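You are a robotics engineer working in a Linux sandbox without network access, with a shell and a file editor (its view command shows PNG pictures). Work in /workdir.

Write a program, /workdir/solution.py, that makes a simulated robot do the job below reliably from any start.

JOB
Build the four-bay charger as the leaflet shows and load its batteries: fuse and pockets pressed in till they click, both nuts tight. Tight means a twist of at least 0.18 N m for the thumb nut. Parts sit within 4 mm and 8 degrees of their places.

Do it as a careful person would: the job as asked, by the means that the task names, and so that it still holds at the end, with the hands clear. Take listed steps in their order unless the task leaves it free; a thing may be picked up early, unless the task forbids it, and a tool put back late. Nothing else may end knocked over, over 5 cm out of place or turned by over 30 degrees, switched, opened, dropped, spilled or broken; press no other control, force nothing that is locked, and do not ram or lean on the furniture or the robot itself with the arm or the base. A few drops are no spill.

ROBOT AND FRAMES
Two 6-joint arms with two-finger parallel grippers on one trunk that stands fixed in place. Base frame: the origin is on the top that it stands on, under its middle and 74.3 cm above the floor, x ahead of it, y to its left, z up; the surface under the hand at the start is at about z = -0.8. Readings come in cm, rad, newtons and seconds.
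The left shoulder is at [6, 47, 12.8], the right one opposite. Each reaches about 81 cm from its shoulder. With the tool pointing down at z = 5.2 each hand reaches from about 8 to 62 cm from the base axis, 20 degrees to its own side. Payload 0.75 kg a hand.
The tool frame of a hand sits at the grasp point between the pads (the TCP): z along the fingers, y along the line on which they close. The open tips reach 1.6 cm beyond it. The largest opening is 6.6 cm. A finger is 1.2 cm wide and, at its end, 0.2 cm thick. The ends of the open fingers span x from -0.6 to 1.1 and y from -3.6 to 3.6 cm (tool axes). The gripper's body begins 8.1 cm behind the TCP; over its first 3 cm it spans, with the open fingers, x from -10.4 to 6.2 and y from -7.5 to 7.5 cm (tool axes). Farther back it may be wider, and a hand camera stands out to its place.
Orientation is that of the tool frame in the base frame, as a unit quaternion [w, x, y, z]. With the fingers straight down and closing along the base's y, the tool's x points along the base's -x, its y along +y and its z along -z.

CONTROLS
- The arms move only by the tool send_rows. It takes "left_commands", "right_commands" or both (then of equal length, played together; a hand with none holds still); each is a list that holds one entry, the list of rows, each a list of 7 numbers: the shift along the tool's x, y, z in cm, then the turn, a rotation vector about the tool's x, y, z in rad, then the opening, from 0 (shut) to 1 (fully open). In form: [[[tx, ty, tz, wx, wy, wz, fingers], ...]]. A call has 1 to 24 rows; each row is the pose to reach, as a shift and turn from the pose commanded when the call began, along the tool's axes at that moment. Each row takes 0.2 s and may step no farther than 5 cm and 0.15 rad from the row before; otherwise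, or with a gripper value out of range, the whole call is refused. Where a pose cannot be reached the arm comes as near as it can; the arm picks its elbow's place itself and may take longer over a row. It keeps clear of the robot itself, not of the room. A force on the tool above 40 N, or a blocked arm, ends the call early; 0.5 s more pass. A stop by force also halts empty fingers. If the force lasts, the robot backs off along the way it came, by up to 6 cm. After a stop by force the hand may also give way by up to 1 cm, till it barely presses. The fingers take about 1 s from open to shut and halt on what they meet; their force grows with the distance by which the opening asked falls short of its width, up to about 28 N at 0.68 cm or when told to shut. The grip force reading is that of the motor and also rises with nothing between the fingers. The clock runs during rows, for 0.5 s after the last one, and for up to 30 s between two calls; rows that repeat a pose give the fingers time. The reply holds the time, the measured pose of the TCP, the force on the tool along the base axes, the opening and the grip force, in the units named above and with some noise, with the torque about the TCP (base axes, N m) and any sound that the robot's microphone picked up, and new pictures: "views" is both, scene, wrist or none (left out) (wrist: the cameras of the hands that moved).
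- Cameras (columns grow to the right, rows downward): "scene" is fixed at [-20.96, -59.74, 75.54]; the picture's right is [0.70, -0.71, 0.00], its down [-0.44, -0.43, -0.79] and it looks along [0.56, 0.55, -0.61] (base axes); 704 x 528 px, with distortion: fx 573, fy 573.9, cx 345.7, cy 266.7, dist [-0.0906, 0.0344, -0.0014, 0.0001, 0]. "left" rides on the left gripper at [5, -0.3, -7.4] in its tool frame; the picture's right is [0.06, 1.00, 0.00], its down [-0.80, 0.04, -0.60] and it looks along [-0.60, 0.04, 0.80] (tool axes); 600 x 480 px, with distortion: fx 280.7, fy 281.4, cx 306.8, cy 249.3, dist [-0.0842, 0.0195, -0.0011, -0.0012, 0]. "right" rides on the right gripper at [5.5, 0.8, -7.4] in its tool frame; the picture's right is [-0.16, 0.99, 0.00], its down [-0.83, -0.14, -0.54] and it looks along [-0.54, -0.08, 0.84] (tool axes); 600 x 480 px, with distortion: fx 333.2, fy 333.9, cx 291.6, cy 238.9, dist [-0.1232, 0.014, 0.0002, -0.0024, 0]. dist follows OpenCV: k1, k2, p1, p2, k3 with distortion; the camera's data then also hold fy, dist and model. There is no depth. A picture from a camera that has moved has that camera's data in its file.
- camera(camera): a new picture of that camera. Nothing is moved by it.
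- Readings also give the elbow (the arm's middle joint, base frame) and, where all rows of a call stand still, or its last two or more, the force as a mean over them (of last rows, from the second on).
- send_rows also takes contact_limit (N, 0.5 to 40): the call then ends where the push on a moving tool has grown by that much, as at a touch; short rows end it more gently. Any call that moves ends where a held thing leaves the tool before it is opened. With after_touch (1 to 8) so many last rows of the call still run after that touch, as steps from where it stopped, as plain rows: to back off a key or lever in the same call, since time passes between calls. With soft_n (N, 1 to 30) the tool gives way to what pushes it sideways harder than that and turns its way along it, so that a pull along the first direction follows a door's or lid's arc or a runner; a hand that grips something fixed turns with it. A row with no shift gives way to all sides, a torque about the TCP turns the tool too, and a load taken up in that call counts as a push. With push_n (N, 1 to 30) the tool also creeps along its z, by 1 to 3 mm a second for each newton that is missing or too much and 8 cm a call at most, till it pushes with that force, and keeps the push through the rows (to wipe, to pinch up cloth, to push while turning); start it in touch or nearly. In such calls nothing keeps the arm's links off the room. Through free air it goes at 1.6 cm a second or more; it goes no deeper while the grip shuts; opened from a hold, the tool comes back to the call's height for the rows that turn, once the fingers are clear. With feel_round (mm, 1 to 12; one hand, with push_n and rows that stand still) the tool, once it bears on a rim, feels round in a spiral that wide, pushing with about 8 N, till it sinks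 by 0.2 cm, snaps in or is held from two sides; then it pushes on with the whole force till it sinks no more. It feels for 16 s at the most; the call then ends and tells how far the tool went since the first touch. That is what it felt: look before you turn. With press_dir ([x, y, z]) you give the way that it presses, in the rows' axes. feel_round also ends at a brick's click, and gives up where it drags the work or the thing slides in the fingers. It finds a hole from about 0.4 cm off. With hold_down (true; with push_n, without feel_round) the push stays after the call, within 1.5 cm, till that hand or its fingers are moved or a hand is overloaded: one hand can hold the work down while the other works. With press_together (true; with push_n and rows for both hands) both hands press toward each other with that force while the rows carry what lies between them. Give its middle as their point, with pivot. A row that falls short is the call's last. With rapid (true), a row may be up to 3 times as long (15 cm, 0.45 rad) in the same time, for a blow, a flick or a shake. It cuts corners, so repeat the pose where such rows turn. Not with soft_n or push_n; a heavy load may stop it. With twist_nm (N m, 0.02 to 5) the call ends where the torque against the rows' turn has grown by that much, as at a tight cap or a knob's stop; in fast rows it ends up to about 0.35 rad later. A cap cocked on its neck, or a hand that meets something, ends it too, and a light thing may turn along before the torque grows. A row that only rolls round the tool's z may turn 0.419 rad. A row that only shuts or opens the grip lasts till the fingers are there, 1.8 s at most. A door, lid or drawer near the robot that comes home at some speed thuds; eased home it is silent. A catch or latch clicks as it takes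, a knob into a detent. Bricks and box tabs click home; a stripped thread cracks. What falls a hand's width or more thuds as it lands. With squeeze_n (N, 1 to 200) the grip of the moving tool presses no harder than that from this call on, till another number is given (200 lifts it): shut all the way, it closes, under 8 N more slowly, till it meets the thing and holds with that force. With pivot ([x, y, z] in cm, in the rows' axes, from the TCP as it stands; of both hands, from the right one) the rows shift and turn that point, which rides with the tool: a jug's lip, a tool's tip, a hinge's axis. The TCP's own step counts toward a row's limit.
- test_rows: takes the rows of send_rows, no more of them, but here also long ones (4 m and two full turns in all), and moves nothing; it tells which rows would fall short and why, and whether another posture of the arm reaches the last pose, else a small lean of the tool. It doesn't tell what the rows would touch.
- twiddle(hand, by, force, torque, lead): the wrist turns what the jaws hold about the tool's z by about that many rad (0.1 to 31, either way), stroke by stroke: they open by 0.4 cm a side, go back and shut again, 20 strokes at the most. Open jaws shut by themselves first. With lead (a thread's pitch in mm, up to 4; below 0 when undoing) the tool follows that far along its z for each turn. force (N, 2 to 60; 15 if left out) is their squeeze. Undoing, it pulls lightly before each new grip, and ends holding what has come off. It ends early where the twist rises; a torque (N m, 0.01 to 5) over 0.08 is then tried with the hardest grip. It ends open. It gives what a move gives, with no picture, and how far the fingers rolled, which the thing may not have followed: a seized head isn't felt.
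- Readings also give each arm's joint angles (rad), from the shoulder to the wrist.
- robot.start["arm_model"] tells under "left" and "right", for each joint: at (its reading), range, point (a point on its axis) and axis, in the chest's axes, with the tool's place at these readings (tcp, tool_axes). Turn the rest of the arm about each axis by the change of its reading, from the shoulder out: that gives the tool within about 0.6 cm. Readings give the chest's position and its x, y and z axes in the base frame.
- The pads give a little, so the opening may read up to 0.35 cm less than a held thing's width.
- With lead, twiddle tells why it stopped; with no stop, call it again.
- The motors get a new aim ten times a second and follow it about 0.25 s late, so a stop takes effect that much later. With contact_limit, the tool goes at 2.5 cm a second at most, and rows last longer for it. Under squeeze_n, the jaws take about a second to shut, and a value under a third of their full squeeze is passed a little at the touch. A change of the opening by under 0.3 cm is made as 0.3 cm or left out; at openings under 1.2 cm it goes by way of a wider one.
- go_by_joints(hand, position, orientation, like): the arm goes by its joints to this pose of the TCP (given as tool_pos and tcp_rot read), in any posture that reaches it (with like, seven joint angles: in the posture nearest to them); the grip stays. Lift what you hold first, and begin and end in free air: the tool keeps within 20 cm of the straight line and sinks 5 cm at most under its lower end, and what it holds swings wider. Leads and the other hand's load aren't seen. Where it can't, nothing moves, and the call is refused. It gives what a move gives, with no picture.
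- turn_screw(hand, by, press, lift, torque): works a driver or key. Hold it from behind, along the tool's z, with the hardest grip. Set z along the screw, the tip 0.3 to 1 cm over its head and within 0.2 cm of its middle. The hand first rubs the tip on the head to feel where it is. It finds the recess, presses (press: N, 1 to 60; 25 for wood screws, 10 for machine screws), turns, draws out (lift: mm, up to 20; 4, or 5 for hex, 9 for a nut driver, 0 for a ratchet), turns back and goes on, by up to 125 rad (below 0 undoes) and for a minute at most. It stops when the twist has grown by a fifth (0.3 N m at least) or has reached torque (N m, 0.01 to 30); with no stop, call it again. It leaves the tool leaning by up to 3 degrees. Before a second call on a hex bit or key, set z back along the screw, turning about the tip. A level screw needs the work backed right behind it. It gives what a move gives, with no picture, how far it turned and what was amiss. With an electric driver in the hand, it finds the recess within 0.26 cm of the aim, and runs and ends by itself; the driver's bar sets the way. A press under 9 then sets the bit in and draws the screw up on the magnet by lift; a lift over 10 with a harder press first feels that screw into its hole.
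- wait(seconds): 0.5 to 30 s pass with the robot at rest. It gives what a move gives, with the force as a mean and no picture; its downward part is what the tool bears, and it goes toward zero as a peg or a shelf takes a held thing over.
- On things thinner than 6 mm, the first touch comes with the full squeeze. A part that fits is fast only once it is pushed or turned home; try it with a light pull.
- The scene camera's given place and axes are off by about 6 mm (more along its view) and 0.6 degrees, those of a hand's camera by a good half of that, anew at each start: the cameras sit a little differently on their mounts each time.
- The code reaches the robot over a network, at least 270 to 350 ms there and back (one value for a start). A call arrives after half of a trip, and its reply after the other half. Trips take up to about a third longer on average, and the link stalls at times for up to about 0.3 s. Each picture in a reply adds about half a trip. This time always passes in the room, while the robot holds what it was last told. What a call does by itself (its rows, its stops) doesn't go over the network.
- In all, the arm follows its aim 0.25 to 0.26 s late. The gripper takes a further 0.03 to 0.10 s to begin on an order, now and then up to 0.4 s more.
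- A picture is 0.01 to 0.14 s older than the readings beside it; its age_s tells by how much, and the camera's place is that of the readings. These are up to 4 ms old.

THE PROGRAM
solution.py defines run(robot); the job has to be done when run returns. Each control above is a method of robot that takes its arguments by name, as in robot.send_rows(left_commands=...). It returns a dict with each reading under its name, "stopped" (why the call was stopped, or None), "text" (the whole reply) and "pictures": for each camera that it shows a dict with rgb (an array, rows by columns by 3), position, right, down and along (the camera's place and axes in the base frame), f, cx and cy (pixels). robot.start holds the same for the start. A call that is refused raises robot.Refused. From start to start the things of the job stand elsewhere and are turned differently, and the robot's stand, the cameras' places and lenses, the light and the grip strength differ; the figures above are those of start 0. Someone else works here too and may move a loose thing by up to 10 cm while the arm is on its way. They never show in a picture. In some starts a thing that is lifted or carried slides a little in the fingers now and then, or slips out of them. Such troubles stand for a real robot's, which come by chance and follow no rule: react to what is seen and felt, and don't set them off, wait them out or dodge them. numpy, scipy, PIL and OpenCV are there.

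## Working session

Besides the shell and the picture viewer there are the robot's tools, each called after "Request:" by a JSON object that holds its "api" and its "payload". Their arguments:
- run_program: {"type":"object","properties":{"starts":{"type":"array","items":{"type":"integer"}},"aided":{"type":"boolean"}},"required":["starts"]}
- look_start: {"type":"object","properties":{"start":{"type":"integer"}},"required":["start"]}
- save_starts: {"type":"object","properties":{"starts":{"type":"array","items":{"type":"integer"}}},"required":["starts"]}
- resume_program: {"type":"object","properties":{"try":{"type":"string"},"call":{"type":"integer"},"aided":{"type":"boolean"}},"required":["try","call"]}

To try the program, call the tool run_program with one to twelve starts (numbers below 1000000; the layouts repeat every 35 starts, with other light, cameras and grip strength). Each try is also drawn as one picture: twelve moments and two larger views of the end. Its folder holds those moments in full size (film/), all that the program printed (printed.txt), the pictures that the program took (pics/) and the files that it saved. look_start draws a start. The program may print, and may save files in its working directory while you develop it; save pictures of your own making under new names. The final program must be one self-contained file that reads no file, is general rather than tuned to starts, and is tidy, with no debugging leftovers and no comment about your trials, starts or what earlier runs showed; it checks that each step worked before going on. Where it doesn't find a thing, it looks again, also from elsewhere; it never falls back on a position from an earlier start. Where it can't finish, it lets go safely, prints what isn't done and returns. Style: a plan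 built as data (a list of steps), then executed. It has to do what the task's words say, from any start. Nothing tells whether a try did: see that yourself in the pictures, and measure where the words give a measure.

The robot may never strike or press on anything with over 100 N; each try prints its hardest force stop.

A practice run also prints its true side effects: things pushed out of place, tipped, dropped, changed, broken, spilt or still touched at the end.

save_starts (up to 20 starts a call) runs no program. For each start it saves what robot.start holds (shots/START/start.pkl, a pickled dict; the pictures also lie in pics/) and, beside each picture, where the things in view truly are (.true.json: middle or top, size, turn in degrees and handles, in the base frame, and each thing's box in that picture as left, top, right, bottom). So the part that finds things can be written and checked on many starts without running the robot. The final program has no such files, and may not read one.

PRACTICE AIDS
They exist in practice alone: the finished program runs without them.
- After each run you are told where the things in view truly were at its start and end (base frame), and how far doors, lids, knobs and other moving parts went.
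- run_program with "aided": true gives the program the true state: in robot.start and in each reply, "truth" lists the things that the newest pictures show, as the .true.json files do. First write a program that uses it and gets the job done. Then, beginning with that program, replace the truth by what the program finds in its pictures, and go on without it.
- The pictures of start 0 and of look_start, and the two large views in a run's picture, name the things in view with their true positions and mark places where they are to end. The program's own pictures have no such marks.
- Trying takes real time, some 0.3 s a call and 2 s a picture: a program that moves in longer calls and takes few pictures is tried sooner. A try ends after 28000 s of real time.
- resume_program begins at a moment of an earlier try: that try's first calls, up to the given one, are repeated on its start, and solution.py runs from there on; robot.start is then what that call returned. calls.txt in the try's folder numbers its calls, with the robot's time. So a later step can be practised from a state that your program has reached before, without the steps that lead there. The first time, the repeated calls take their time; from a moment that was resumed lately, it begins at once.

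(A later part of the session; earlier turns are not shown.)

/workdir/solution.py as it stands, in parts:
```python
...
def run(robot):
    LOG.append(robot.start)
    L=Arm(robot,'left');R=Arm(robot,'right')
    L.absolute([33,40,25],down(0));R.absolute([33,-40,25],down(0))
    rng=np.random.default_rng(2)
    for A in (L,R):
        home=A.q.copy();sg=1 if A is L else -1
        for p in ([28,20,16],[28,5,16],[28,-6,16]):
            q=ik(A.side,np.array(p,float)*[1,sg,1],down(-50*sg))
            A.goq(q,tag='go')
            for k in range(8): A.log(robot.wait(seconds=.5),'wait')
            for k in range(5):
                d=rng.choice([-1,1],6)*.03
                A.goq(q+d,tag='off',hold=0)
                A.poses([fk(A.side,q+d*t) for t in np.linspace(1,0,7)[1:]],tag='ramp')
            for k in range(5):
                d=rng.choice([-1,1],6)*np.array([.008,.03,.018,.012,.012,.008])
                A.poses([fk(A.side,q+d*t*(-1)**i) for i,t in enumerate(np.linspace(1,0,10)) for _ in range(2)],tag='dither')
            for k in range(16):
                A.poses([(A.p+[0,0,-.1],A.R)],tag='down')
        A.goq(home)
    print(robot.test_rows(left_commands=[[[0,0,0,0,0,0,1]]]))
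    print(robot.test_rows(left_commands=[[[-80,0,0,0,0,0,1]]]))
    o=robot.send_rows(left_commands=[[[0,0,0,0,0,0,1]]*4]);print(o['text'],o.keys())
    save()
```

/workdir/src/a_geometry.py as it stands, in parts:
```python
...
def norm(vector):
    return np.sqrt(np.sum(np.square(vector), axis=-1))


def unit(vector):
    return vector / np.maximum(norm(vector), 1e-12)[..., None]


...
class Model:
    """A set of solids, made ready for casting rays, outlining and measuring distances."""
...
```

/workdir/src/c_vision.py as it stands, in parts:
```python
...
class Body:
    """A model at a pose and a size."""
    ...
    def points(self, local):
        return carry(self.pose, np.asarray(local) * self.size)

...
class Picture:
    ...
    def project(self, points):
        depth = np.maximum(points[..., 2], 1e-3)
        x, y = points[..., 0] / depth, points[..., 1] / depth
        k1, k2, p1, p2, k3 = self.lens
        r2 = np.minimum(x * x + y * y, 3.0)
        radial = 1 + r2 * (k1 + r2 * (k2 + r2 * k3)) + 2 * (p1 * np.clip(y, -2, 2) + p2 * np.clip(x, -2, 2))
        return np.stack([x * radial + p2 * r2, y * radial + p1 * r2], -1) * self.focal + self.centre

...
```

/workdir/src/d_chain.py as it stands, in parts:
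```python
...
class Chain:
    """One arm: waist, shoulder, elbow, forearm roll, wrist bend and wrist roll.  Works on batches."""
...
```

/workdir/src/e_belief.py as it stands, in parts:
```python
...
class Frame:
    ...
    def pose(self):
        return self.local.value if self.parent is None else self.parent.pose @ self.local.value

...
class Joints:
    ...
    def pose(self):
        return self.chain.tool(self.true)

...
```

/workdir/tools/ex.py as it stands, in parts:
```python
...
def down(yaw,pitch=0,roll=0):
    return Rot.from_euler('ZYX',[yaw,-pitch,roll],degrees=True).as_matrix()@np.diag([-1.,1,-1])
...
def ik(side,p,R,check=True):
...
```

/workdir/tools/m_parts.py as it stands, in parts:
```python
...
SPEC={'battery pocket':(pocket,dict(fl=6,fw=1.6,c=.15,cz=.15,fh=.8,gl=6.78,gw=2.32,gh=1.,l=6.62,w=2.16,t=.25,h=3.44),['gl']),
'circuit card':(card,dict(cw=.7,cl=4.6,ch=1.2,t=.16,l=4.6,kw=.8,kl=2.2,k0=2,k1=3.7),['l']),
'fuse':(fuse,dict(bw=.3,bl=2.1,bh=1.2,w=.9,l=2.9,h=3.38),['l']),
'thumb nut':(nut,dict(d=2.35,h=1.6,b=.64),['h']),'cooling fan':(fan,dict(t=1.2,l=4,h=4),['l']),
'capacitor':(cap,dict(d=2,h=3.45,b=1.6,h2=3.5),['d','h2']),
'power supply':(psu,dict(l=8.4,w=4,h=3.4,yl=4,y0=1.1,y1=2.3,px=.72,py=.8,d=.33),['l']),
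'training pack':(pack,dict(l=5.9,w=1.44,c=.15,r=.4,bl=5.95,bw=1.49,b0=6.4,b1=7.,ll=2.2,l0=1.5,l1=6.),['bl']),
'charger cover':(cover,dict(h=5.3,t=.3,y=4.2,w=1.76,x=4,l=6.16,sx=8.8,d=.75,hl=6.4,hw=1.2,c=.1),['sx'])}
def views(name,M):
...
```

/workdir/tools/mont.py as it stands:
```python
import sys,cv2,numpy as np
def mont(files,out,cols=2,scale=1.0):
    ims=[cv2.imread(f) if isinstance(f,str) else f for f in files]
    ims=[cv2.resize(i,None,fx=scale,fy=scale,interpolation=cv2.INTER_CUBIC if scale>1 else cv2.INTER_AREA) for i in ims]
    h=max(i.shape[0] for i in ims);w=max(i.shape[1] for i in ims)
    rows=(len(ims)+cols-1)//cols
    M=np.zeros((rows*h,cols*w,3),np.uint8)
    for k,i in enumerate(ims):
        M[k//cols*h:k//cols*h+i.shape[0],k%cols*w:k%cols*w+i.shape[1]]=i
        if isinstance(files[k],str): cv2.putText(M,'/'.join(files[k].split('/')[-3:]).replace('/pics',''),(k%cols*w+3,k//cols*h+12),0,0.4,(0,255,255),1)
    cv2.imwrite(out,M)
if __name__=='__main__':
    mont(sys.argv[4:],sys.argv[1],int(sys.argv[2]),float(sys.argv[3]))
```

Request:
{"api": "run_program", "payload": {"starts": [2,4,7], "aided": true}}

```text
start 2: the program crashed; ended at 142 s after 82 calls; force stops 0; side effects: none; picture: runs/007_start2/film.png
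truly, at the start (base frame, cm): charger chassis middle [31.0, -2.5, 3.3], turned -85.0 degrees; power supply middle [28.4, 21.5, 1.4], turned 16.0 degrees; circuit card middle [46.3, 6.1, 2.3], turned 110.0 degrees; circuit card middle [47.4, 2.9, 2.3], turned 110.0 degrees; circuit card middle [48.6, -0.3, 2.3], turned 110.0 degrees; circuit card middle [49.8, -3.5, 2.3], turned 110.0 degrees; cooling fan middle [48.2, -23.1, 1.7], turned -13.0 degrees; capacitor middle [55.3, -30.3, 1.5], turned 131.0 degrees; charger cover middle [44.5, 20.0, 3.5], turned -88.0 degrees; training pack middle [23.0, -38.0, 3.9], turned 52.0 degrees; training pack middle [26.4, -40.7, 3.9], turned 52.0 degrees; training pack middle [29.8, -43.4, 3.9], turned 52.0 degrees; training pack middle [33.2, -46.1, 3.9], turned 52.0 degrees; fuse middle [32.5, -18.0, 0.2], turned -31.0 degrees; thumb nut middle [19.8, -7.8, 0.6], turned -159.0 degrees; thumb nut middle [41.1, -47.4, 0.6], turned 138.0 degrees
truly, at the end (base frame, cm): charger chassis middle [31.0, -2.5, 3.3], turned -85.0 degrees; power supply middle [28.4, 21.5, 1.4], turned 16.0 degrees; circuit card middle [46.3, 6.1, 2.3], turned 110.0 degrees; circuit card middle [47.4, 2.9, 2.3], turned 110.0 degrees; circuit card middle [48.6, -0.3, 2.3], turned 110.0 degrees; circuit card middle [49.8, -3.5, 2.3], turned 110.0 degrees; cooling fan middle [48.2, -23.1, 1.7], turned -13.0 degrees; capacitor middle [55.3, -30.3, 1.5], turned 131.0 degrees; charger cover middle [44.5, 20.0, 3.5], turned -88.0 degrees; training pack middle [23.0, -38.0, 3.9], turned 52.0 degrees; training pack middle [26.4, -40.7, 3.9], turned 52.0 degrees; training pack middle [29.8, -43.4, 3.9], turned 52.0 degrees; training pack middle [33.2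, -46.1, 3.9], turned 52.0 degrees; fuse middle [32.5, -18.0, 0.2], turned -31.0 degrees; thumb nut middle [19.8, -7.8, 0.6], turned -159.0 degrees; thumb nut middle [41.1, -47.4, 0.6], turned 138.0 degrees
Traceback (most recent call last):
  File "solution.py", line 12, in run
    A.goq(q,tag='go')
    ~~~~~^^^^^^^^^^^^
  File "/workdir/tools/ex.py", line 53, in goq
    P=[fk(s.side,s.q+(q-s.q)*k/n) for k in range(n+1)]
                      ~^~~~
TypeError: unsupported operand type(s) for -: 'NoneType' and 'float'

start 4: the program crashed; ended at 147 s after 82 calls; force stops 0; side effects: none; picture: runs/007_start4/film.png
truly, at the start (base frame, cm): charger chassis middle [25.2, 0.7, 2.8], turned 84.0 degrees; power supply middle [3.2, 27.4, 0.8], turned -136.0 degrees; circuit card middle [43.8, 3.6, 1.7], turned 101.0 degrees; circuit card middle [44.5, 1.5, 1.7], turned 99.0 degrees; circuit card middle [45.2, -3.4, 1.7], turned 101.0 degrees; circuit card middle [45.9, -6.9, 1.7], turned 101.0 degrees; cooling fan middle [40.5, -16.9, 1.1], turned 58.0 degrees; capacitor middle [54.2, -20.8, 0.9], turned -153.0 degrees; charger cover middle [38.4, 27.1, 2.9], turned -116.0 degrees; training pack middle [26.3, -31.9, 3.4], turned -91.0 degrees; training pack middle [30.9, -31.8, 3.4], turned 91.0 degrees; training pack middle [35.4, -31.7, 3.4], turned 91.0 degrees; training pack middle [40.0, -31.6, 3.4], turned 91.0 degrees; fuse middle [26.1, -16.7, -0.4], turned -152.0 degrees; thumb nut middle [37.2, -10.3, -0.1], turned 106.0 degrees; thumb nut middle [20.1, -18.7, -0.1], turned 137.0 degrees
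truly, at the end (base frame, cm): charger chassis middle [25.2, 0.7, 2.8], turned 84.0 degrees; power supply middle [3.2, 27.4, 0.8], turned -136.0 degrees; circuit card middle [43.8, 3.6, 1.7], turned 101.0 degrees; circuit card middle [44.5, 1.5, 1.7], turned 99.0 degrees; circuit card middle [45.2, -3.4, 1.7], turned 101.0 degrees; circuit card middle [45.9, -6.9, 1.7], turned 101.0 degrees; cooling fan middle [40.5, -16.9, 1.1], turned 58.0 degrees; charger cover middle [38.4, 27.1, 2.9], turned -116.0 degrees; training pack middle [26.3, -31.9, 3.4], turned -91.0 degrees; training pack middle [30.9, -31.8, 3.4], turned 91.0 degrees; training pack middle [35.4, -31.7, 3.4], turned 91.0 degrees; training pack middle [40.0, -31.6, 3.4], turned 91.0 degrees; fuse middle [26.1, -16.7, -0.4], turned -152.0 degrees; thumb nut middle [37.2, -10.3, -0.1], turned 106.0 degrees; thumb nut middle [20.1, -18.7, -0.1], turned 137.0 degrees; battery pocket middle [9.6, -1.8, 0.3], turned -60.0 degrees
Traceback (most recent call last):
  File "solution.py", line 12, in run
    A.goq(q,tag='go')
    ~~~~~^^^^^^^^^^^^
  File "/workdir/tools/ex.py", line 53, in goq
    P=[fk(s.side,s.q+(q-s.q)*k/n) for k in range(n+1)]
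                      ~^~~~
TypeError: unsupported operand type(s) for -: 'NoneType' and 'float'

start 7: the program crashed; ended at 139 s after 82 calls; force stops 0; side effects: none; picture: runs/007_start7/film.png
truly, at the start (base frame, cm): charger chassis middle [26.8, 13.8, 2.9], turned -84.0 degrees; power supply middle [30.3, -6.0, 1.0], turned -137.0 degrees; circuit card middle [40.1, 26.4, 1.8], turned 81.0 degrees; circuit card middle [39.6, 23.0, 1.8], turned 81.0 degrees; circuit card middle [39.1, 19.7, 1.8], turned 81.0 degrees; circuit card middle [39.6, 17.4, 1.8], turned -95.0 degrees; cooling fan middle [48.0, -11.7, 1.3], turned 168.0 degrees; capacitor middle [38.5, 5.9, 1.0], turned 24.0 degrees; charger cover middle [34.9, 55.8, 3.0], turned -76.0 degrees; training pack middle [27.1, -24.1, 3.4], turned 90.0 degrees; training pack middle [31.4, -24.1, 3.4], turned 90.0 degrees; training pack middle [35.7, -24.1, 3.4], turned 90.0 degrees; training pack middle [40.1, -24.1, 3.4], turned 90.0 degrees; fuse middle [40.3, 1.9, -0.2], turned -92.0 degrees; thumb nut middle [41.8, -11.0, 0.1], turned -115.0 degrees; thumb nut middle [23.3, 0.5, 0.1], turned -137.0 degrees
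truly, at the end (base frame, cm): charger chassis middle [26.8, 13.8, 2.9], turned -84.0 degrees; power supply middle [30.3, -6.0, 1.0], turned -137.0 degrees; circuit card middle [40.1, 26.4, 1.8], turned 81.0 degrees; circuit card middle [39.6, 23.0, 1.8], turned 81.0 degrees; circuit card middle [39.1, 19.7, 1.8], turned 81.0 degrees; circuit card middle [39.6, 17.4, 1.8], turned -95.0 degrees; cooling fan middle [48.0, -11.7, 1.3], turned 168.0 degrees; capacitor middle [38.5, 5.9, 1.0], turned 24.0 degrees; charger cover middle [34.9, 55.8, 3.0], turned -76.0 degrees; training pack middle [27.1, -24.1, 3.4], turned 90.0 degrees; training pack middle [31.4, -24.1, 3.4], turned 90.0 degrees; training pack middle [35.7, -24.1, 3.4], turned 90.0 degrees; training pack middle [40.1, -24.1, 3.4], turned 90.0 degrees; fuse middle [40.3, 1.9, -0.2], turned -92.0 degrees; thumb nut middle [41.8, -11.0, 0.1], turned -115.0 degrees; thumb nut middle [23.3, 0.5, 0.1], turned -137.0 degrees
Traceback (most recent call last):
  File "solution.py", line 12, in run
    A.goq(q,tag='go')
    ~~~~~^^^^^^^^^^^^
  File "/workdir/tools/ex.py", line 53, in goq
    P=[fk(s.side,s.q+(q-s.q)*k/n) for k in range(n+1)]
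                      ~^~~~
TypeError: unsupported operand type(s) for -: 'NoneType' and 'float'
```

```bash
cd /workdir && sed -i 's/\[28,-6,16\]/[28,-3,13]/' solution.py && python - <<'EOF'
import sys;sys.path.insert(0,'/workdir/tools')
from ex import *
print(ik('left',np.array([28,-3,13.]),down(-50)))
EOF
```

```text
[-1.15628945  0.74474734  0.75386714  0.          1.64297817 -0.28362483]
```

Request:
{"api": "run_program", "payload": {"starts": [2,4], "aided": true}}

```text
start 2: the program ran to its end; ended at 429 s after 247 calls; force stops 0; side effects: none; picture: runs/008_start2/film.png
truly, at the start (base frame, cm): charger chassis middle [31.0, -2.5, 3.3], turned -85.0 degrees; power supply middle [28.4, 21.5, 1.4], turned 16.0 degrees; circuit card middle [46.3, 6.1, 2.3], turned 110.0 degrees; circuit card middle [47.4, 2.9, 2.3], turned 110.0 degrees; circuit card middle [48.6, -0.3, 2.3], turned 110.0 degrees; circuit card middle [49.8, -3.5, 2.3], turned 110.0 degrees; cooling fan middle [48.2, -23.1, 1.7], turned -13.0 degrees; capacitor middle [55.3, -30.3, 1.5], turned 131.0 degrees; charger cover middle [44.5, 20.0, 3.5], turned -88.0 degrees; training pack middle [23.0, -38.0, 3.9], turned 52.0 degrees; training pack middle [26.4, -40.7, 3.9], turned 52.0 degrees; training pack middle [29.8, -43.4, 3.9], turned 52.0 degrees; training pack middle [33.2, -46.1, 3.9], turned 52.0 degrees; fuse middle [32.5, -18.0, 0.2], turned -31.0 degrees; thumb nut middle [19.8, -7.8, 0.6], turned -159.0 degrees; thumb nut middle [41.1, -47.4, 0.6], turned 138.0 degrees
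truly, at the end (base frame, cm): charger chassis middle [31.0, -2.5, 3.3], turned -85.0 degrees; power supply middle [28.4, 21.5, 1.4], turned 16.0 degrees; circuit card middle [46.3, 6.1, 2.3], turned 110.0 degrees; circuit card middle [47.4, 2.9, 2.3], turned 110.0 degrees; circuit card middle [48.6, -0.3, 2.3], turned 110.0 degrees; circuit card middle [49.8, -3.5, 2.3], turned 110.0 degrees; cooling fan middle [48.2, -23.1, 1.7], turned -13.0 degrees; capacitor middle [55.3, -30.3, 1.5], turned 131.0 degrees; charger cover middle [44.5, 20.0, 3.5], turned -88.0 degrees; training pack middle [23.0, -38.0, 3.9], turned 52.0 degrees; training pack middle [26.4, -40.7, 3.9], turned 52.0 degrees; training pack middle [29.8, -43.4, 3.9], turned 52.0 degrees; training pack middle [33.2, -46.1, 3.9], turned 52.0 degrees; fuse middle [32.5, -18.0, 0.2], turned -31.0 degrees; thumb nut middle [19.8, -7.8, 0.6], turned -159.0 degrees; thumb nut middle [41.1, -47.4, 0.6], turned 138.0 degrees
or', 'centre': [55.3, -30.3, 1.5], 'size': [1.9, 1.9, 3.3], 'yaw': 131.0, 'tilt': 0, 'foot_top_z': [-0.2, 3.1]}, {'name': 'charger cover', 'centre': [44.5, 20.0, 3.5], 'size': [19.8, 14.2, 7.3], 'yaw': -88.0, 'tilt': 0, 'foot_top_z': [-0.2, 7.1]}, {'name': 'training pack', 'centre': [23.0, -38.0, 3.9], 'size': [5.6, 1.4, 7.0], 'yaw': 52.0, 'tilt': 0, 'foot_top_z': [0.4, 7.4]}, {'name': 'training pack', 'centre': [26.4, -40.7, 3.9], 'size': [5.6, 1.4, 7.0], 'yaw': 52.0, 'tilt': 0, 'foot_top_z': [0.4, 7.4]}, {'name': 'training pack', 'centre': [29.8, -43.4, 3.9], 'size': [5.6, 1.4, 7.0], 'yaw': 52.0, 'tilt': 0, 'foot_top_z': [0.4, 7.4]}, {'name': 'training pack', 'centre': [33.2, -46.1, 3.9], 'size': [5.6, 1.4, 7.0], 'yaw': 52.0, 'tilt': 0, 'foot_top_z': [0.4, 7.4]}, {'name': 'fuse', 'centre':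 [32.5, -18.0, 0.2], 'size': [0.9, 2.7, 3.2], 'yaw': -31.0, 'tilt': 90, 'foot_top_z': [-0.2, 0.7]}, {'name': 'thumb nut', 'centre': [19.8, -7.8, 0.6], 'size': [2.3, 2.3, 1.5], 'yaw': -159.0, 'tilt': 0, 'foot_top_z': [-0.2, 1.3]}, {'name': 'thumb nut', 'centre': [41.1, -47.4, 0.6], 'size': [2.3, 2.3, 1.5], 'yaw': 138.0, 'tilt': 0, 'foot_top_z': [-0.2, 1.3]}], 'pictures': {}}
time: 428.9
left_tool_pos: [33.21, 39.83, 24.38]
left_tcp_rot: [-0.009, 0.0, 1.0, 0.001]
left_ft_force: [4.8, -1.4, 1.5]
left_mean force: [4.8, -1.37, 1.83]
left_wrist_torque: [0.04, -0.03, 0.02]
left_grip_width: 6.59
left_grasp_force: 0.1
left_joint angles: [0.257, -0.244, 0.0, 1.782, 0.002, 1.621, 0.255]
left_elbow: [4.6, 47.4, 43.41]
right_tool_pos: [33.26, -39.92, 24.49]
right_tcp_rot: [-0.008, -0.003, 1.0, -0.001]
right_ft_force: [5.1, 1.7, 2.5]
right_mean force: [5.29, 2.03, 2.66]
right_wrist_torque: [-0.07, 0.02, -0.01]
right_grip_width: 6.59
right_grasp_force: 0.0
right_joint angles: [0.253, -0.244, 0.0, 1.778, 0.003, 1.625, 0.246]
right_elbow: [4.5, -47.39, 43.4]
left joints allow a turn about the tool's z of: [3.316, -2.793]
chest position: [0.0, 0.0, 12.8]
chest axes: [[1.0, 0.0, 0.0], [0.0, 1.0, 0.0], [0.0, 0.0, 1.0]] dict_keys(['stopped', 'text', 'time', 'left_tool_pos', 'left_tcp_rot', 'left_ft_force', 'left_mean force', 'left_wrist_torque', 'left_grip_width', 'left_grasp_force', 'left_joint angles', 'left_elbow', 'right_tool_pos', 'right_tcp_rot', 'right_ft_force', 'right_mean force', 'right_wrist_torque', 'right_grip_width', 'right_grasp_force', 'right_joint angles', 'right_elbow', "left joints allow a turn about the tool's z of", 'chest position', 'chest axes', 'truth', 'pictures'])

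start 4: the program ran to its end; ended at 442 s after 247 calls; force stops 0; side effects: none; picture: runs/008_start4/film.png
truly, at the start (base frame, cm): charger chassis middle [25.2, 0.7, 2.8], turned 84.0 degrees; power supply middle [3.2, 27.4, 0.8], turned -136.0 degrees; circuit card middle [43.8, 3.6, 1.7], turned 101.0 degrees; circuit card middle [44.5, 1.5, 1.7], turned 99.0 degrees; circuit card middle [45.2, -3.4, 1.7], turned 101.0 degrees; circuit card middle [45.9, -6.9, 1.7], turned 101.0 degrees; cooling fan middle [40.5, -16.9, 1.1], turned 58.0 degrees; capacitor middle [54.2, -20.8, 0.9], turned -153.0 degrees; charger cover middle [38.4, 27.1, 2.9], turned -116.0 degrees; training pack middle [26.3, -31.9, 3.4], turned -91.0 degrees; training pack middle [30.9, -31.8, 3.4], turned 91.0 degrees; training pack middle [35.4, -31.7, 3.4], turned 91.0 degrees; training pack middle [40.0, -31.6, 3.4], turned 91.0 degrees; fuse middle [26.1, -16.7, -0.4], turned -152.0 degrees; thumb nut middle [37.2, -10.3, -0.1], turned 106.0 degrees; thumb nut middle [20.1, -18.7, -0.1], turned 137.0 degrees
truly, at the end (base frame, cm): charger chassis middle [25.2, 0.7, 2.8], turned 84.0 degrees; power supply middle [3.2, 27.4, 0.8], turned -136.0 degrees; circuit card middle [43.8, 3.6, 1.7], turned 101.0 degrees; circuit card middle [44.5, 1.5, 1.7], turned 99.0 degrees; circuit card middle [45.2, -3.4, 1.7], turned 101.0 degrees; circuit card middle [45.9, -6.9, 1.7], turned 101.0 degrees; cooling fan middle [40.5, -16.9, 1.1], turned 58.0 degrees; capacitor middle [54.2, -20.8, 0.9], turned -153.0 degrees; charger cover middle [38.4, 27.1, 2.9], turned -116.0 degrees; training pack middle [26.3, -31.9, 3.4], turned -91.0 degrees; training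 pack middle [30.9, -31.8, 3.4], turned 91.0 degrees; training pack middle [35.4, -31.7, 3.4], turned 91.0 degrees; training pack middle [40.0, -31.6, 3.4], turned 91.0 degrees; fuse middle [26.1, -16.7, -0.4], turned -152.0 degrees; thumb nut middle [37.2, -10.3, -0.1], turned 106.0 degrees; thumb nut middle [20.1, -18.7, -0.1], turned 137.0 degrees
e': [54.2, -20.8, 0.9], 'size': [2.0, 2.0, 3.5], 'yaw': -153.0, 'tilt': 0, 'foot_top_z': [-0.9, 2.6]}, {'name': 'charger cover', 'centre': [38.4, 27.1, 2.9], 'size': [20.8, 14.8, 7.6], 'yaw': -116.0, 'tilt': 0, 'foot_top_z': [-0.9, 6.7]}, {'name': 'training pack', 'centre': [26.3, -31.9, 3.4], 'size': [5.9, 1.5, 7.3], 'yaw': -91.0, 'tilt': 0, 'foot_top_z': [-0.3, 7.1]}, {'name': 'training pack', 'centre': [30.9, -31.8, 3.4], 'size': [5.9, 1.5, 7.3], 'yaw': 91.0, 'tilt': 0, 'foot_top_z': [-0.3, 7.1]}, {'name': 'training pack', 'centre': [35.4, -31.7, 3.4], 'size': [5.9, 1.5, 7.3], 'yaw': 91.0, 'tilt': 0, 'foot_top_z': [-0.3, 7.1]}, {'name': 'training pack', 'centre': [40.0, -31.6, 3.4], 'size': [5.9, 1.5, 7.3], 'yaw': 91.0, 'tilt': 0, 'foot_top_z': [-0.3, 7.1]}, {'name': 'fuse', 'centre': [26.1, -16.7, -0.4], 'size': [0.9, 2.9, 3.3], 'yaw': -152.0, 'tilt': 90, 'foot_top_z': [-0.9, 0.0]}, {'name': 'thumb nut', 'centre': [37.2, -10.3, -0.1], 'size': [2.4, 2.4, 1.6], 'yaw': 106.0, 'tilt': 0, 'foot_top_z': [-0.9, 0.7]}, {'name': 'thumb nut', 'centre': [20.1, -18.7, -0.1], 'size': [2.4, 2.4, 1.6], 'yaw': 137.0, 'tilt': 0, 'foot_top_z': [-0.9, 0.7]}], 'pictures': {}}
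time: 442.2
left_tool_pos: [33.25, 39.82, 24.5]
left_tcp_rot: [-0.006, 0.002, 1.0, 0.002]
left_ft_force: [4.4, -1.1, 2.1]
left_mean force: [4.17, -1.21, 1.47]
left_wrist_torque: [-0.06, -0.14, 0.03]
left_grip_width: 6.59
left_grasp_force: 0.1
left_joint angles: [0.258, -0.246, 0.0, 1.78, 0.0, 1.621, 0.253]
left_elbow: [4.5, 47.41, 43.28]
right_tool_pos: [33.21, -39.98, 24.51]
right_tcp_rot: [-0.009, 0.0, 1.0, -0.004]
right_ft_force: [5.3, 2.1, 2.5]
right_mean force: [5.44, 1.72, 2.62]
right_wrist_torque: [-0.02, 0.05, 0.02]
right_grip_width: 6.59
right_grasp_force: 0.1
right_joint angles: [0.255, -0.244, 0.0, 1.778, -0.002, 1.627, 0.253]
right_elbow: [4.6, -47.4, 43.41]
left joints allow a turn about the tool's z of: [3.316, -2.793]
chest position: [0.0, 0.01, 12.82]
chest axes: [[1.0, 0.0, 0.0], [0.0, 1.0, 0.0], [0.0, 0.0, 1.0]] dict_keys(['stopped', 'text', 'time', 'left_tool_pos', 'left_tcp_rot', 'left_ft_force', 'left_mean force', 'left_wrist_torque', 'left_grip_width', 'left_grasp_force', 'left_joint angles', 'left_elbow', 'right_tool_pos', 'right_tcp_rot', 'right_ft_force', 'right_mean force', 'right_wrist_torque', 'right_grip_width', 'right_grasp_force', 'right_joint angles', 'right_elbow', "left joints allow a turn about the tool's z of", 'chest position', 'chest axes', 'truth', 'pictures'])
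```

```bash
cd /workdir && cut -c1-330 runs/008_start2/printed.txt | head -2; cat > tmp/q.py <<'EOF'
import sys;sys.path.insert(0,'/workdir/tools')
from dev import *
for st in (2,4):
    L=pickle.load(open(f'runs/008_start{st}/log.pkl','rb'))
    ch={s:Chain(L[0]['arm_model'][s],np.array([0,0,12.8])) for s in('left','right')}
    G=[]
    for o in L[1:]:
        s=o['cmd'][0];c=ch[s]
        if o['tag']=='go':G.append({})
        if not G:continue
        q=np.array(o[s+'_joint angles'])[Chain.MOVING]*c.signs
        e=rot(-Z*q[0])@(np.array(o[s+'_tool_pos'])-o['cmd'][1])*10
        G[-1].setdefault(o['tag'],[]).append(np.r_[(q-o['qcmd'])*1e3,e,q[2]])
    for g in G:
        print(st,'elbow %.2f'%g['go'][0][-1])
        for k in('wait','ramp','dither','down'):
            a=np.array(g[k]);print('  %-6s'%k,a.mean(0)[:6].round().astype(int),'sd',a.std(0)[:6].round(1),'xyz',a.mean(0)[6:9].round(1),a.std(0)[6:9].round(1))
EOF
OMP_NUM_THREADS=1 python tmp/q.py
```

```text
{'stopped': None, 'text': 'every row is in reach', 'every row is in reach': '', 'truth': [{'name': 'charger chassis', 'centre': [31.0, -2.5, 3.3], 'size': [19.8, 14.2, 7.0], 'yaw': -85.0, 'tilt': 0, 'foot_top_z': [-0.2, 6.8]}, {'name': 'power supply', 'centre': [28.4, 21.5, 1.4], 'size': [7.9, 3.8, 3.2], 'yaw': 16.0, 'tilt': 0, 
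{'stopped': None, 'text': 'left hand would fall short: row 1 (row 1: the arm is stretched; short by 56.2 cm and 0.0 rad; no clear posture reaches the last pose from here)', 'left hand would fall short': 'row 1 (row 1: the arm is stretched; short by 56.2 cm and 0.0 rad; no clear posture reaches the last pose from here)', 'truth':
2 elbow 1.81
  wait   [4 2 0 0 3 0] sd [0. 0. 0. 0. 0. 0.] xyz [-0.6  1.  -1.1] [0. 0. 0.]
  ramp   [0 7 6 3 3 0] sd [3.3 7.9 7.5 4.5 3.7 4.1] xyz [-1.8  0.5 -4.2] [2.9 0.8 2.8]
  dither [ 2 15  6 -1  1  3] sd [2.  1.6 1.9 1.  1.  2.2] xyz [-1.6  0.6 -7.1] [0.6 0.6 0.6]
  down   [ 0  9 -3  0  8  2] sd [0.4 3.7 2.2 0.  2.2 1. ] xyz [-0.5 -0.  -2.4] [0.3 0.3 1.4]
2 elbow 1.24
  wait   [ 2  7 17  0 -3  7] sd [0. 0. 0. 0. 0. 0.] xyz [-3.   1.4 -7.6] [0. 0. 0.]
  ramp   [-1 22  6  1 -2  4] sd [ 3.4 15.3  6.1  2.1  3.2  2.4] xyz [ -0.5   0.2 -12.2] [1.7 2.  8.2]
  dither [ 0 19  8 -1  2  1] sd [0.8 1.5 3.1 1.  1.6 1.2] xyz [ -1.6  -0.5 -11.3] [0.6 0.3 0.6]
  down   [-1 16 -4  0 11  3] sd [0.  1.6 4.3 0.  1.5 0. ] xyz [-0.7 -0.7 -6.2] [0.7 0.1 1.8]
2 elbow 0.76
  wait   [ 1 11  7  0  6  8] sd [0. 0. 0. 0. 0. 0.] xyz [-2.5  0.7 -7.8] [0. 0. 0.]
  ramp   [ 1 20  7 -1  2  4] sd [ 2.4 14.   5.2  4.1  3.1  2.6] xyz [ -1.5   0.4 -13. ] [0.7 1.9 8.8]
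  dither [ 0 20  8  1  0  4] sd [1.8 1.9 6.3 1.  6.8 1.2] xyz [ -1.6   0.3 -13.6] [0.6 0.8 1.4]
  down   [ 1 24 -7  2 12  3] sd [0.  1.4 2.5 0.8 3.  0. ] xyz [ -1.2   0.5 -11.2] [0.4 0.1 1. ]
2 elbow 1.81
  wait   [0 2 0 0 5 3] sd [0. 0. 0. 0. 0. 0.] xyz [-0.7 -0.4 -0.7] [0. 0. 0.]
  ramp   [-1 17  9 -1  3 -3] sd [ 1.5 10.4  7.5  2.7  1.6  2.8] xyz [-2.7 -0.5 -8.1] [2.5 0.9 2.7]
  dither [ 0 13  8  0  1 -1] sd [1.  1.  1.7 2.6 2.8 2.3] xyz [-1.9 -0.3 -6.6] [0.3 0.7 0.6]
  down   [ 0  7 -2  2  6  0] sd [0.5 2.7 2.2 0.  1.  1. ] xyz [-0.6  0.2 -1.9] [0.5 0.2 1.5]
2 elbow 1.24
  wait   [ 1  3 21  2 -3 -3] sd [0. 0. 0. 0. 0. 0.] xyz [-3.9  0.5 -7.7] [0. 0. 0.]
  ramp   [-1 17 13  0 -1  3] sd [ 2.5 14.8  6.9  2.9  2.2  2. ] xyz [ -2.5  -0.5 -11.6] [1.7 1.3 7.8]
  dither [-1 19 10  0 -1  0] sd [1.2 2.3 1.3 1.6 2.6 1.1] xyz [ -1.5  -0.1 -11.7] [0.4 0.3 1. ]
  down   [ 0 16  3  0  1 -1] sd [1.  1.6 2.3 0.  1.  0. ] xyz [-0.6 -0.  -8.3] [0.3 0.1 1.1]
2 elbow 0.78
  wait   [-1  5 19  0 -4 -5] sd [0. 0. 0. 0. 0. 0.] xyz [-2.5 -0.8 -8.4] [0. 0. 0.]
  ramp   [ 0 20 11  0 -2 -1] sd [ 3.  12.2  4.5  2.1  4.5  4.4] xyz [ -1.7   0.2 -14.4] [1.  1.2 6. ]
  dither [ 1 20 12  1 -3 -1] sd [0.  2.6 3.  1.6 2.3 1.1] xyz [ -1.8   0.2 -14.6] [0.1 0.4 0.5]
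  down   [ 1 22  1  2  4 -1] sd [0.  1.5 3.9 0.  1.9 0. ] xyz [ -1.    0.3 -11.9] [0.4 0.1 0.7]
4 elbow 1.81
  wait   [ 0  6  0  0  5 -2] sd [0. 0. 0. 0. 0. 0.] xyz [-0.8  0.6 -2.2] [0. 0. 0.]
  ramp   [3 7 6 0 2 0] sd [3.9 7.9 7.5 4.4 4.4 3.3] xyz [-1.7  0.8 -4.2] [2.8 0.8 2.6]
  dither [ 0 14  7 -1  2  0] sd [1.  0.5 1.6 1.  1.7 1.8] xyz [-1.8  0.  -6.7] [0.6 0.5 0.4]
  down   [ 2  7 -1  0  7 -1] sd [0.  2.9 2.1 0.  2.6 1.2] xyz [-1.1  0.7 -2.1] [0.7 0.1 1.3]
4 elbow 1.24
  wait   [ 1  5 19  0 -3  1] sd [0. 0. 0. 0. 0. 0.] xyz [-3.4  0.1 -7.4] [0. 0. 0.]
  ramp   [-2 22  7  2 -2  3] sd [ 3.  13.6  5.3  2.8  2.4  3.2] xyz [ -0.7  -0.2 -12.5] [1.2 1.8 7.3]
  dither [ 0 19  9  0  0  1] sd [1.  2.6 2.9 0.  1.6 1.8] xyz [ -1.4  -0.1 -11.1] [0.7 0.4 0.4]
  down   [-1 14  1  0  5  3] sd [0.  1.6 2.3 0.  1.6 0. ] xyz [-0.8 -0.2 -6.7] [0.4 0.1 1.1]
4 elbow 0.77
  wait   [ 1  7 12  0 -1  6] sd [0. 0. 0. 0. 0. 0.] xyz [-1.7  0.3 -7.9] [0. 0. 0.]
  ramp   [ 1 19  7 -1  1  3] sd [ 3.1 15.1  6.4  3.9  3.3  2.1] xyz [ -1.4   0.4 -12.5] [0.7 1.8 8.8]
  dither [ 1 22  7  0  2  5] sd [0.  1.  3.7 1.5 4.9 0. ] xyz [ -1.7   0.2 -14. ] [0.7 0.3 0.9]
  down   [ 1 26 -8  0 12  5] sd [0.  1.1 3.3 0.  1.5 0. ] xyz [ -1.1   0.6 -11.5] [0.4 0.1 1.2]
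4 elbow 1.81
  wait   [-2  6  0  0 10  3] sd [0. 0. 0. 0. 0. 0.] xyz [-1.7 -1.  -1.8] [0. 0. 0.]
  ramp   [ 1 15 10 -3  4 -2] sd [ 3.4 10.5 10.2  1.8  2.7  6.1] xyz [-2.9 -0.5 -7.9] [3.1 1.  2.8]
  dither [ 0 13  8  1  3 -1] sd [1.2 1.1 1.7 1.  1.3 2.3] xyz [-2.4  0.2 -6.8] [0.4 0.4 0.2]
  down   [ 0  8 -2  2  8 -4] sd [0.  2.9 2.4 0.  1.  0. ] xyz [-0.7  0.1 -2.2] [0.5 0.1 1.6]
4 elbow 1.24
  wait   [-1  5 17  0 -3 -3] sd [0. 0. 0. 0. 0. 0.] xyz [-3.2 -0.8 -6.9] [0. 0. 0.]
  ramp   [-1 17 14 -2  0  0] sd [ 1.4 13.1  5.9  3.2  5.   1.6] xyz [ -2.6  -0.8 -11.4] [1.9 1.3 7. ]
  dither [ 0 19 10 -1  0  0] sd [1.  2.3 1.3 1.5 2.9 1.6] xyz [ -1.7  -0.2 -12. ] [0.7 0.6 1.2]
  down   [ 1 21  1  0  4  2] sd [0.  2.  2.4 0.  1.5 0. ] xyz [-0.5  0.4 -9.9] [0.4 0.1 1.1]
4 elbow 0.77
  wait   [-2  5 16  0 -4 -5] sd [0. 0. 0. 0. 0. 0.] xyz [-2.2 -1.4 -8.2] [0. 0. 0.]
  ramp   [ 1 20 12  0  1 -2] sd [ 3.5 11.6  8.3  5.   5.9  2.1] xyz [ -2.5   0.3 -14.1] [0.9 1.6 5.9]
  dither [ 0 25  7  0  3 -1] sd [1.  2.4 2.7 0.8 3.1 1. ] xyz [ -1.8  -0.3 -15.6] [0.5 0.3 2.1]
  down   [ 1 26 -3  0  8 -1] sd [0.  1.  2.7 0.  3.  0. ] xyz [ -1.1   0.3 -12.9] [0.4 0.1 0.9]
```

```bash
cd /workdir
cat > tools/m_ortho.py <<'EOF'
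from m_parts import *
def ortho(v,body,z,hx,hy,res=25):
    xs=np.arange(-hx*res,hx*res+1)/res;ys=np.arange(hy*res,-hy*res-1,-1)/res
    P=np.stack([*np.meshgrid(xs,ys),np.full((len(ys),len(xs)),z)],-1)
    u=v['pic'].project(body.points(P)).astype(np.float32)
    im=cv2.remap(v['pic'].raw[...,::-1],u,None,cv2.INTER_CUBIC);im=(255*(im/255.)**.55).astype(np.uint8)
    im[::res,::3]=(0,0,255);im[::3,::res]=(0,0,255);im[hy*res]=(0,255,255);im[:,hx*res]=(0,255,255)
    return im
if __name__=='__main__':
    b,P,_=SPEC['charger cover'];V=sorted(views('charger cover',Model(b(P))),key=lambda v:-v['n'])
    ims=[ortho(v,v['body'],5.3,12,9) for v in V[:3]]
    for name in('circuit card','training pack'):
        n=0
        for c in C:
            T=[t for t in c['things'] if t['name']==name];tz=[x for x in c['things'] if x['name']=='charger chassis'][0]['foot_top_z'][0]
            p=np.array([t['centre'] for t in T]);d=norm(p[:,None]-p[None]);i,j=np.unravel_index(d.argmax(),d.shape)
            m=(p[i]+p[j])/2;a=math.atan2(*(p[j]-p[i])[1::-1]);print(name,np.sort(d[i])/c['size'])
            body=Body(None,pose([*(m[:2]+c['shift']),c['table']],rot(Z*a)),c['size'])
            W=[v for v in c['V'] if v['tag']==name];W.sort(key=lambda v:-unit(v['cam'][:3,3]-m)[2])
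            for v in W[:1]:
                if n<3: ims.append(ortho(v,body,.59,12,9));n+=1
    mont(ims,'tmp/a.png',3)
    print({t['name']:np.round(np.array(t['size'])/c['size'],2).tolist() for c in C for t in c['things']})
EOF
OMP_NUM_THREADS=1 python tools/m_ortho.py
```

```text
circuit card [ 0.    3.63  8.69 10.78]
circuit card [ 0.    3.56  7.22 10.87]
circuit card [ 0.    3.72  6.12 10.92]
circuit card [ 0.    3.64  7.26 10.79]
training pack [ 0.    4.56  9.21 13.77]
training pack [ 0.    4.61  9.18 13.79]
training pack [ 0.    4.67  9.23 13.91]
training pack [ 0.    4.61  9.24 13.85]
{'charger chassis': [21.07, 15.03, 7.41], 'power supply': [8.47, 4.02, 3.39], 'circuit card': [0.85, 4.66, 4.02], 'cooling fan': [1.16, 4.02, 4.02], 'capacitor': [2.01, 2.01, 3.49], 'charger cover': [21.07, 15.03, 7.73], 'training pack': [5.93, 1.48, 7.41], 'fuse': [0.95, 2.86, 3.39], 'thumb nut': [2.43, 2.43, 1.59], 'battery pocket': [6.78, 2.32, 3.44]}
```

View /workdir/tmp/a.png

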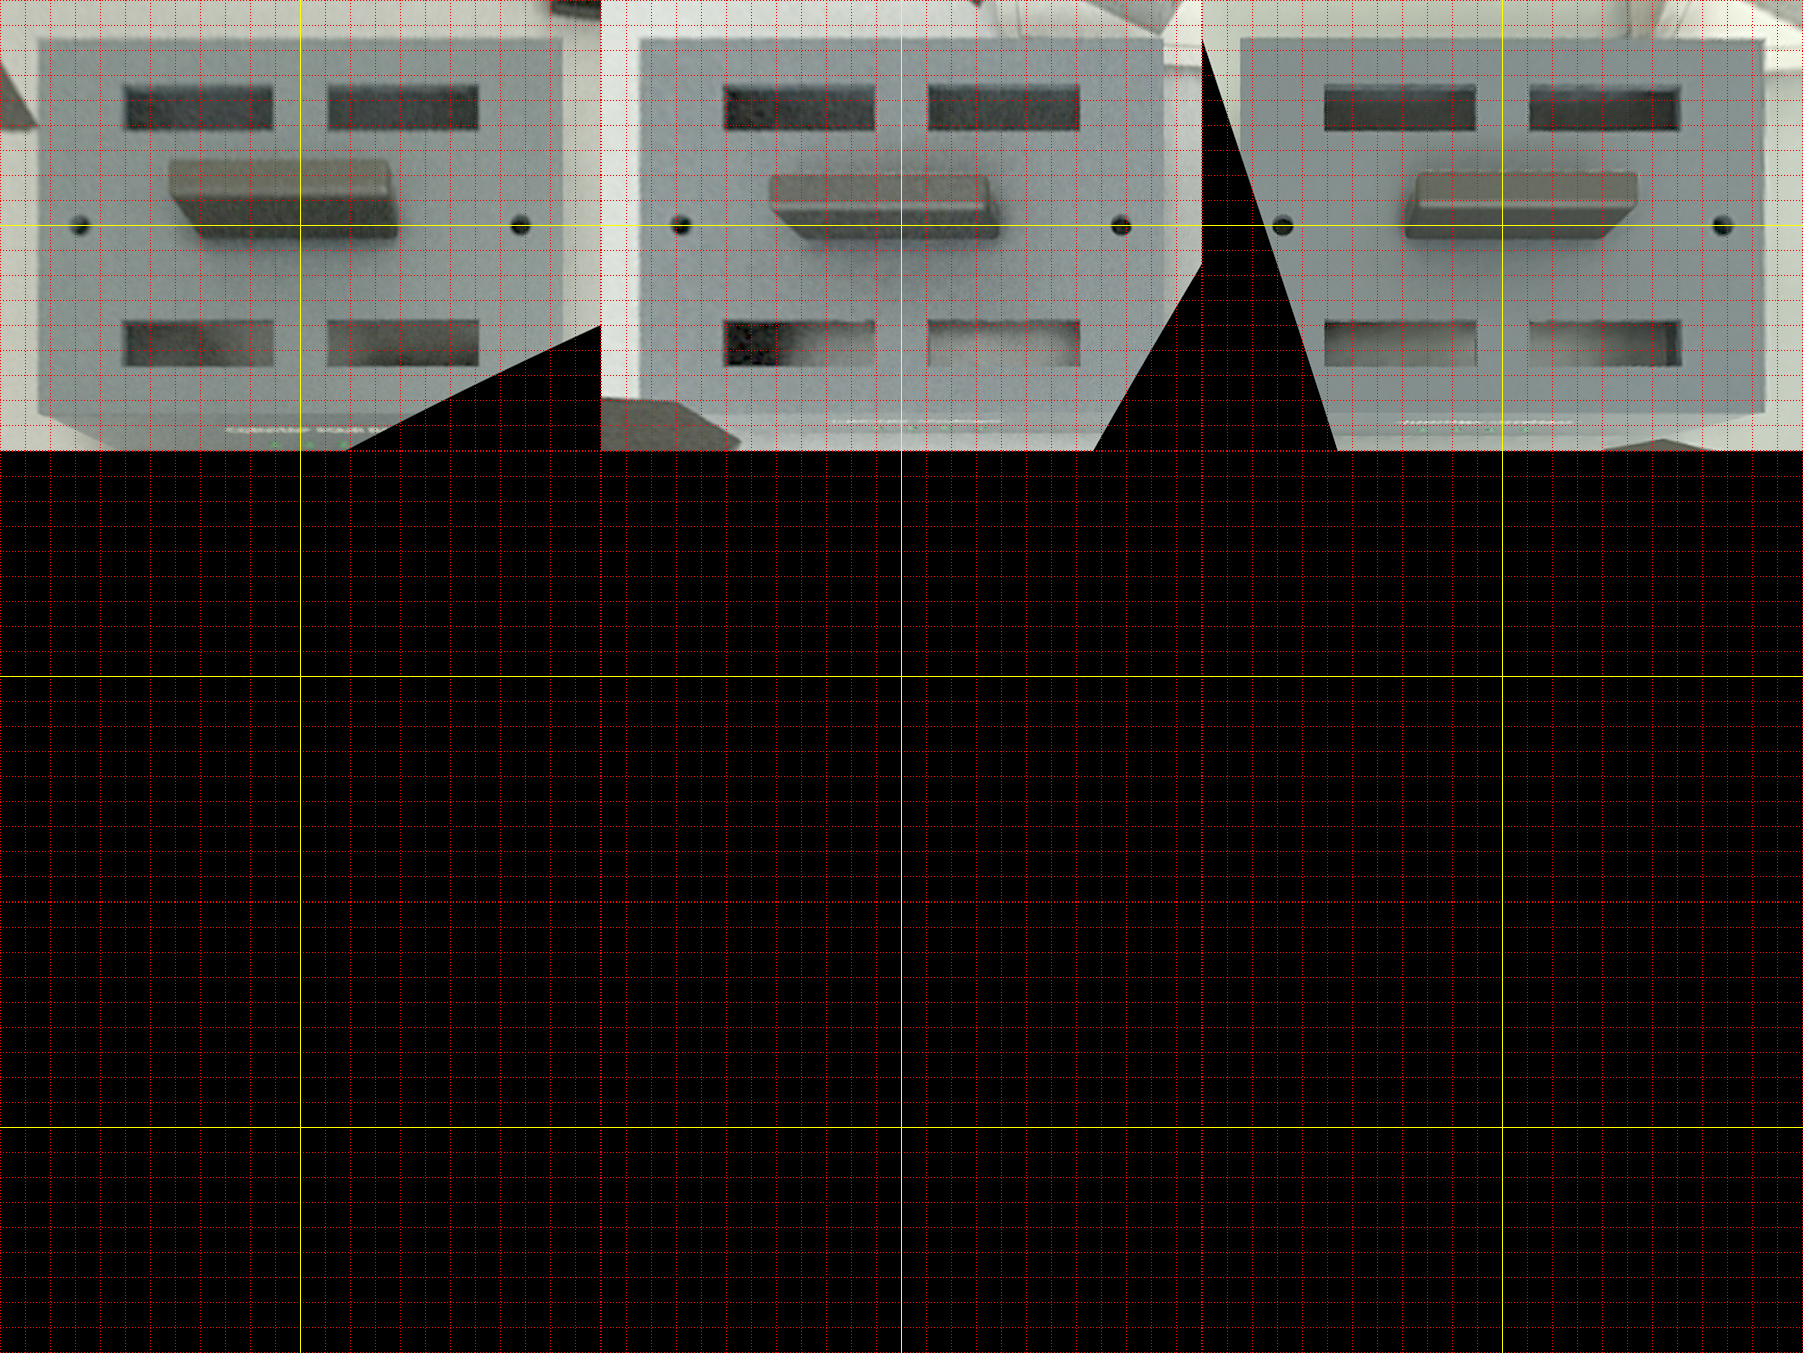

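```bash
cd /workdir && sed -i "s/if n<3: ims.append(ortho(v,body,.59,12,9));n+=1/if n<3: ims.append(ortho(v,body.seen_from(v['cam']),.59,12,7));n+=1/; s/ims=\[ortho(v,v\['body'\],5.3,12,9) for v in V\[:3\]\]/ims=[]/; s/^    b,P,_=SPEC.*//; s/im\[::res,::3\]=(0,0,255);im\[::3,::res\]=(0,0,255)/im[::res,::5]=(0,0,255);im[::5,::res]=(0,0,255)/" tools/m_ortho.py && sed -i "s/dict(h=5.3,t=.3,y=4.2,w=1.76,x=4,l=6.16,sx=8.8,d=.75,hl=6.4,hw=1.2,c=.1)/dict(h=5.3,t=.3,y=4.7,w=1.86,x=4.1,l=6.12,sx=8.8,d=.84,hl=7.9,hw=1.2,c=.15)/" tools/m_parts.py && OMP_NUM_THREADS=1 python tools/m_parts.py 'charger cover' && cp tmp/a.png tmp/b.png && OMP_NUM_THREADS=1 python tools/m_ortho.py
```

```text
charger cover 20
h=5.271(16), t=0.014(11), y=4.696(5), w=1.863(9), x=4.099(5), l=6.085(10), d=0.838(6), hl=7.818(11), hw=1.232(10), c=0.163(21)
   [0.69 0.75 0.76 0.76 0.77 0.78 0.79 0.8  0.82 0.83]
circuit card [ 0.    3.63  8.69 10.78]
circuit card [ 0.    3.56  7.22 10.87]
circuit card [ 0.    3.72  6.12 10.92]
circuit card [ 0.    3.64  7.26 10.79]
training pack [ 0.    4.56  9.21 13.77]
training pack [ 0.    4.61  9.18 13.79]
training pack [ 0.    4.67  9.23 13.91]
training pack [ 0.    4.61  9.24 13.85]
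{'charger chassis': [21.07, 15.03, 7.41], 'power supply': [8.47, 4.02, 3.39], 'circuit card': [0.85, 4.66, 4.02], 'cooling fan': [1.16, 4.02, 4.02], 'capacitor': [2.01, 2.01, 3.49], 'charger cover': [21.07, 15.03, 7.73], 'training pack': [5.93, 1.48, 7.41], 'fuse': [0.95, 2.86, 3.39], 'thumb nut': [2.43, 2.43, 1.59], 'battery pocket': [6.78, 2.32, 3.44]}
```

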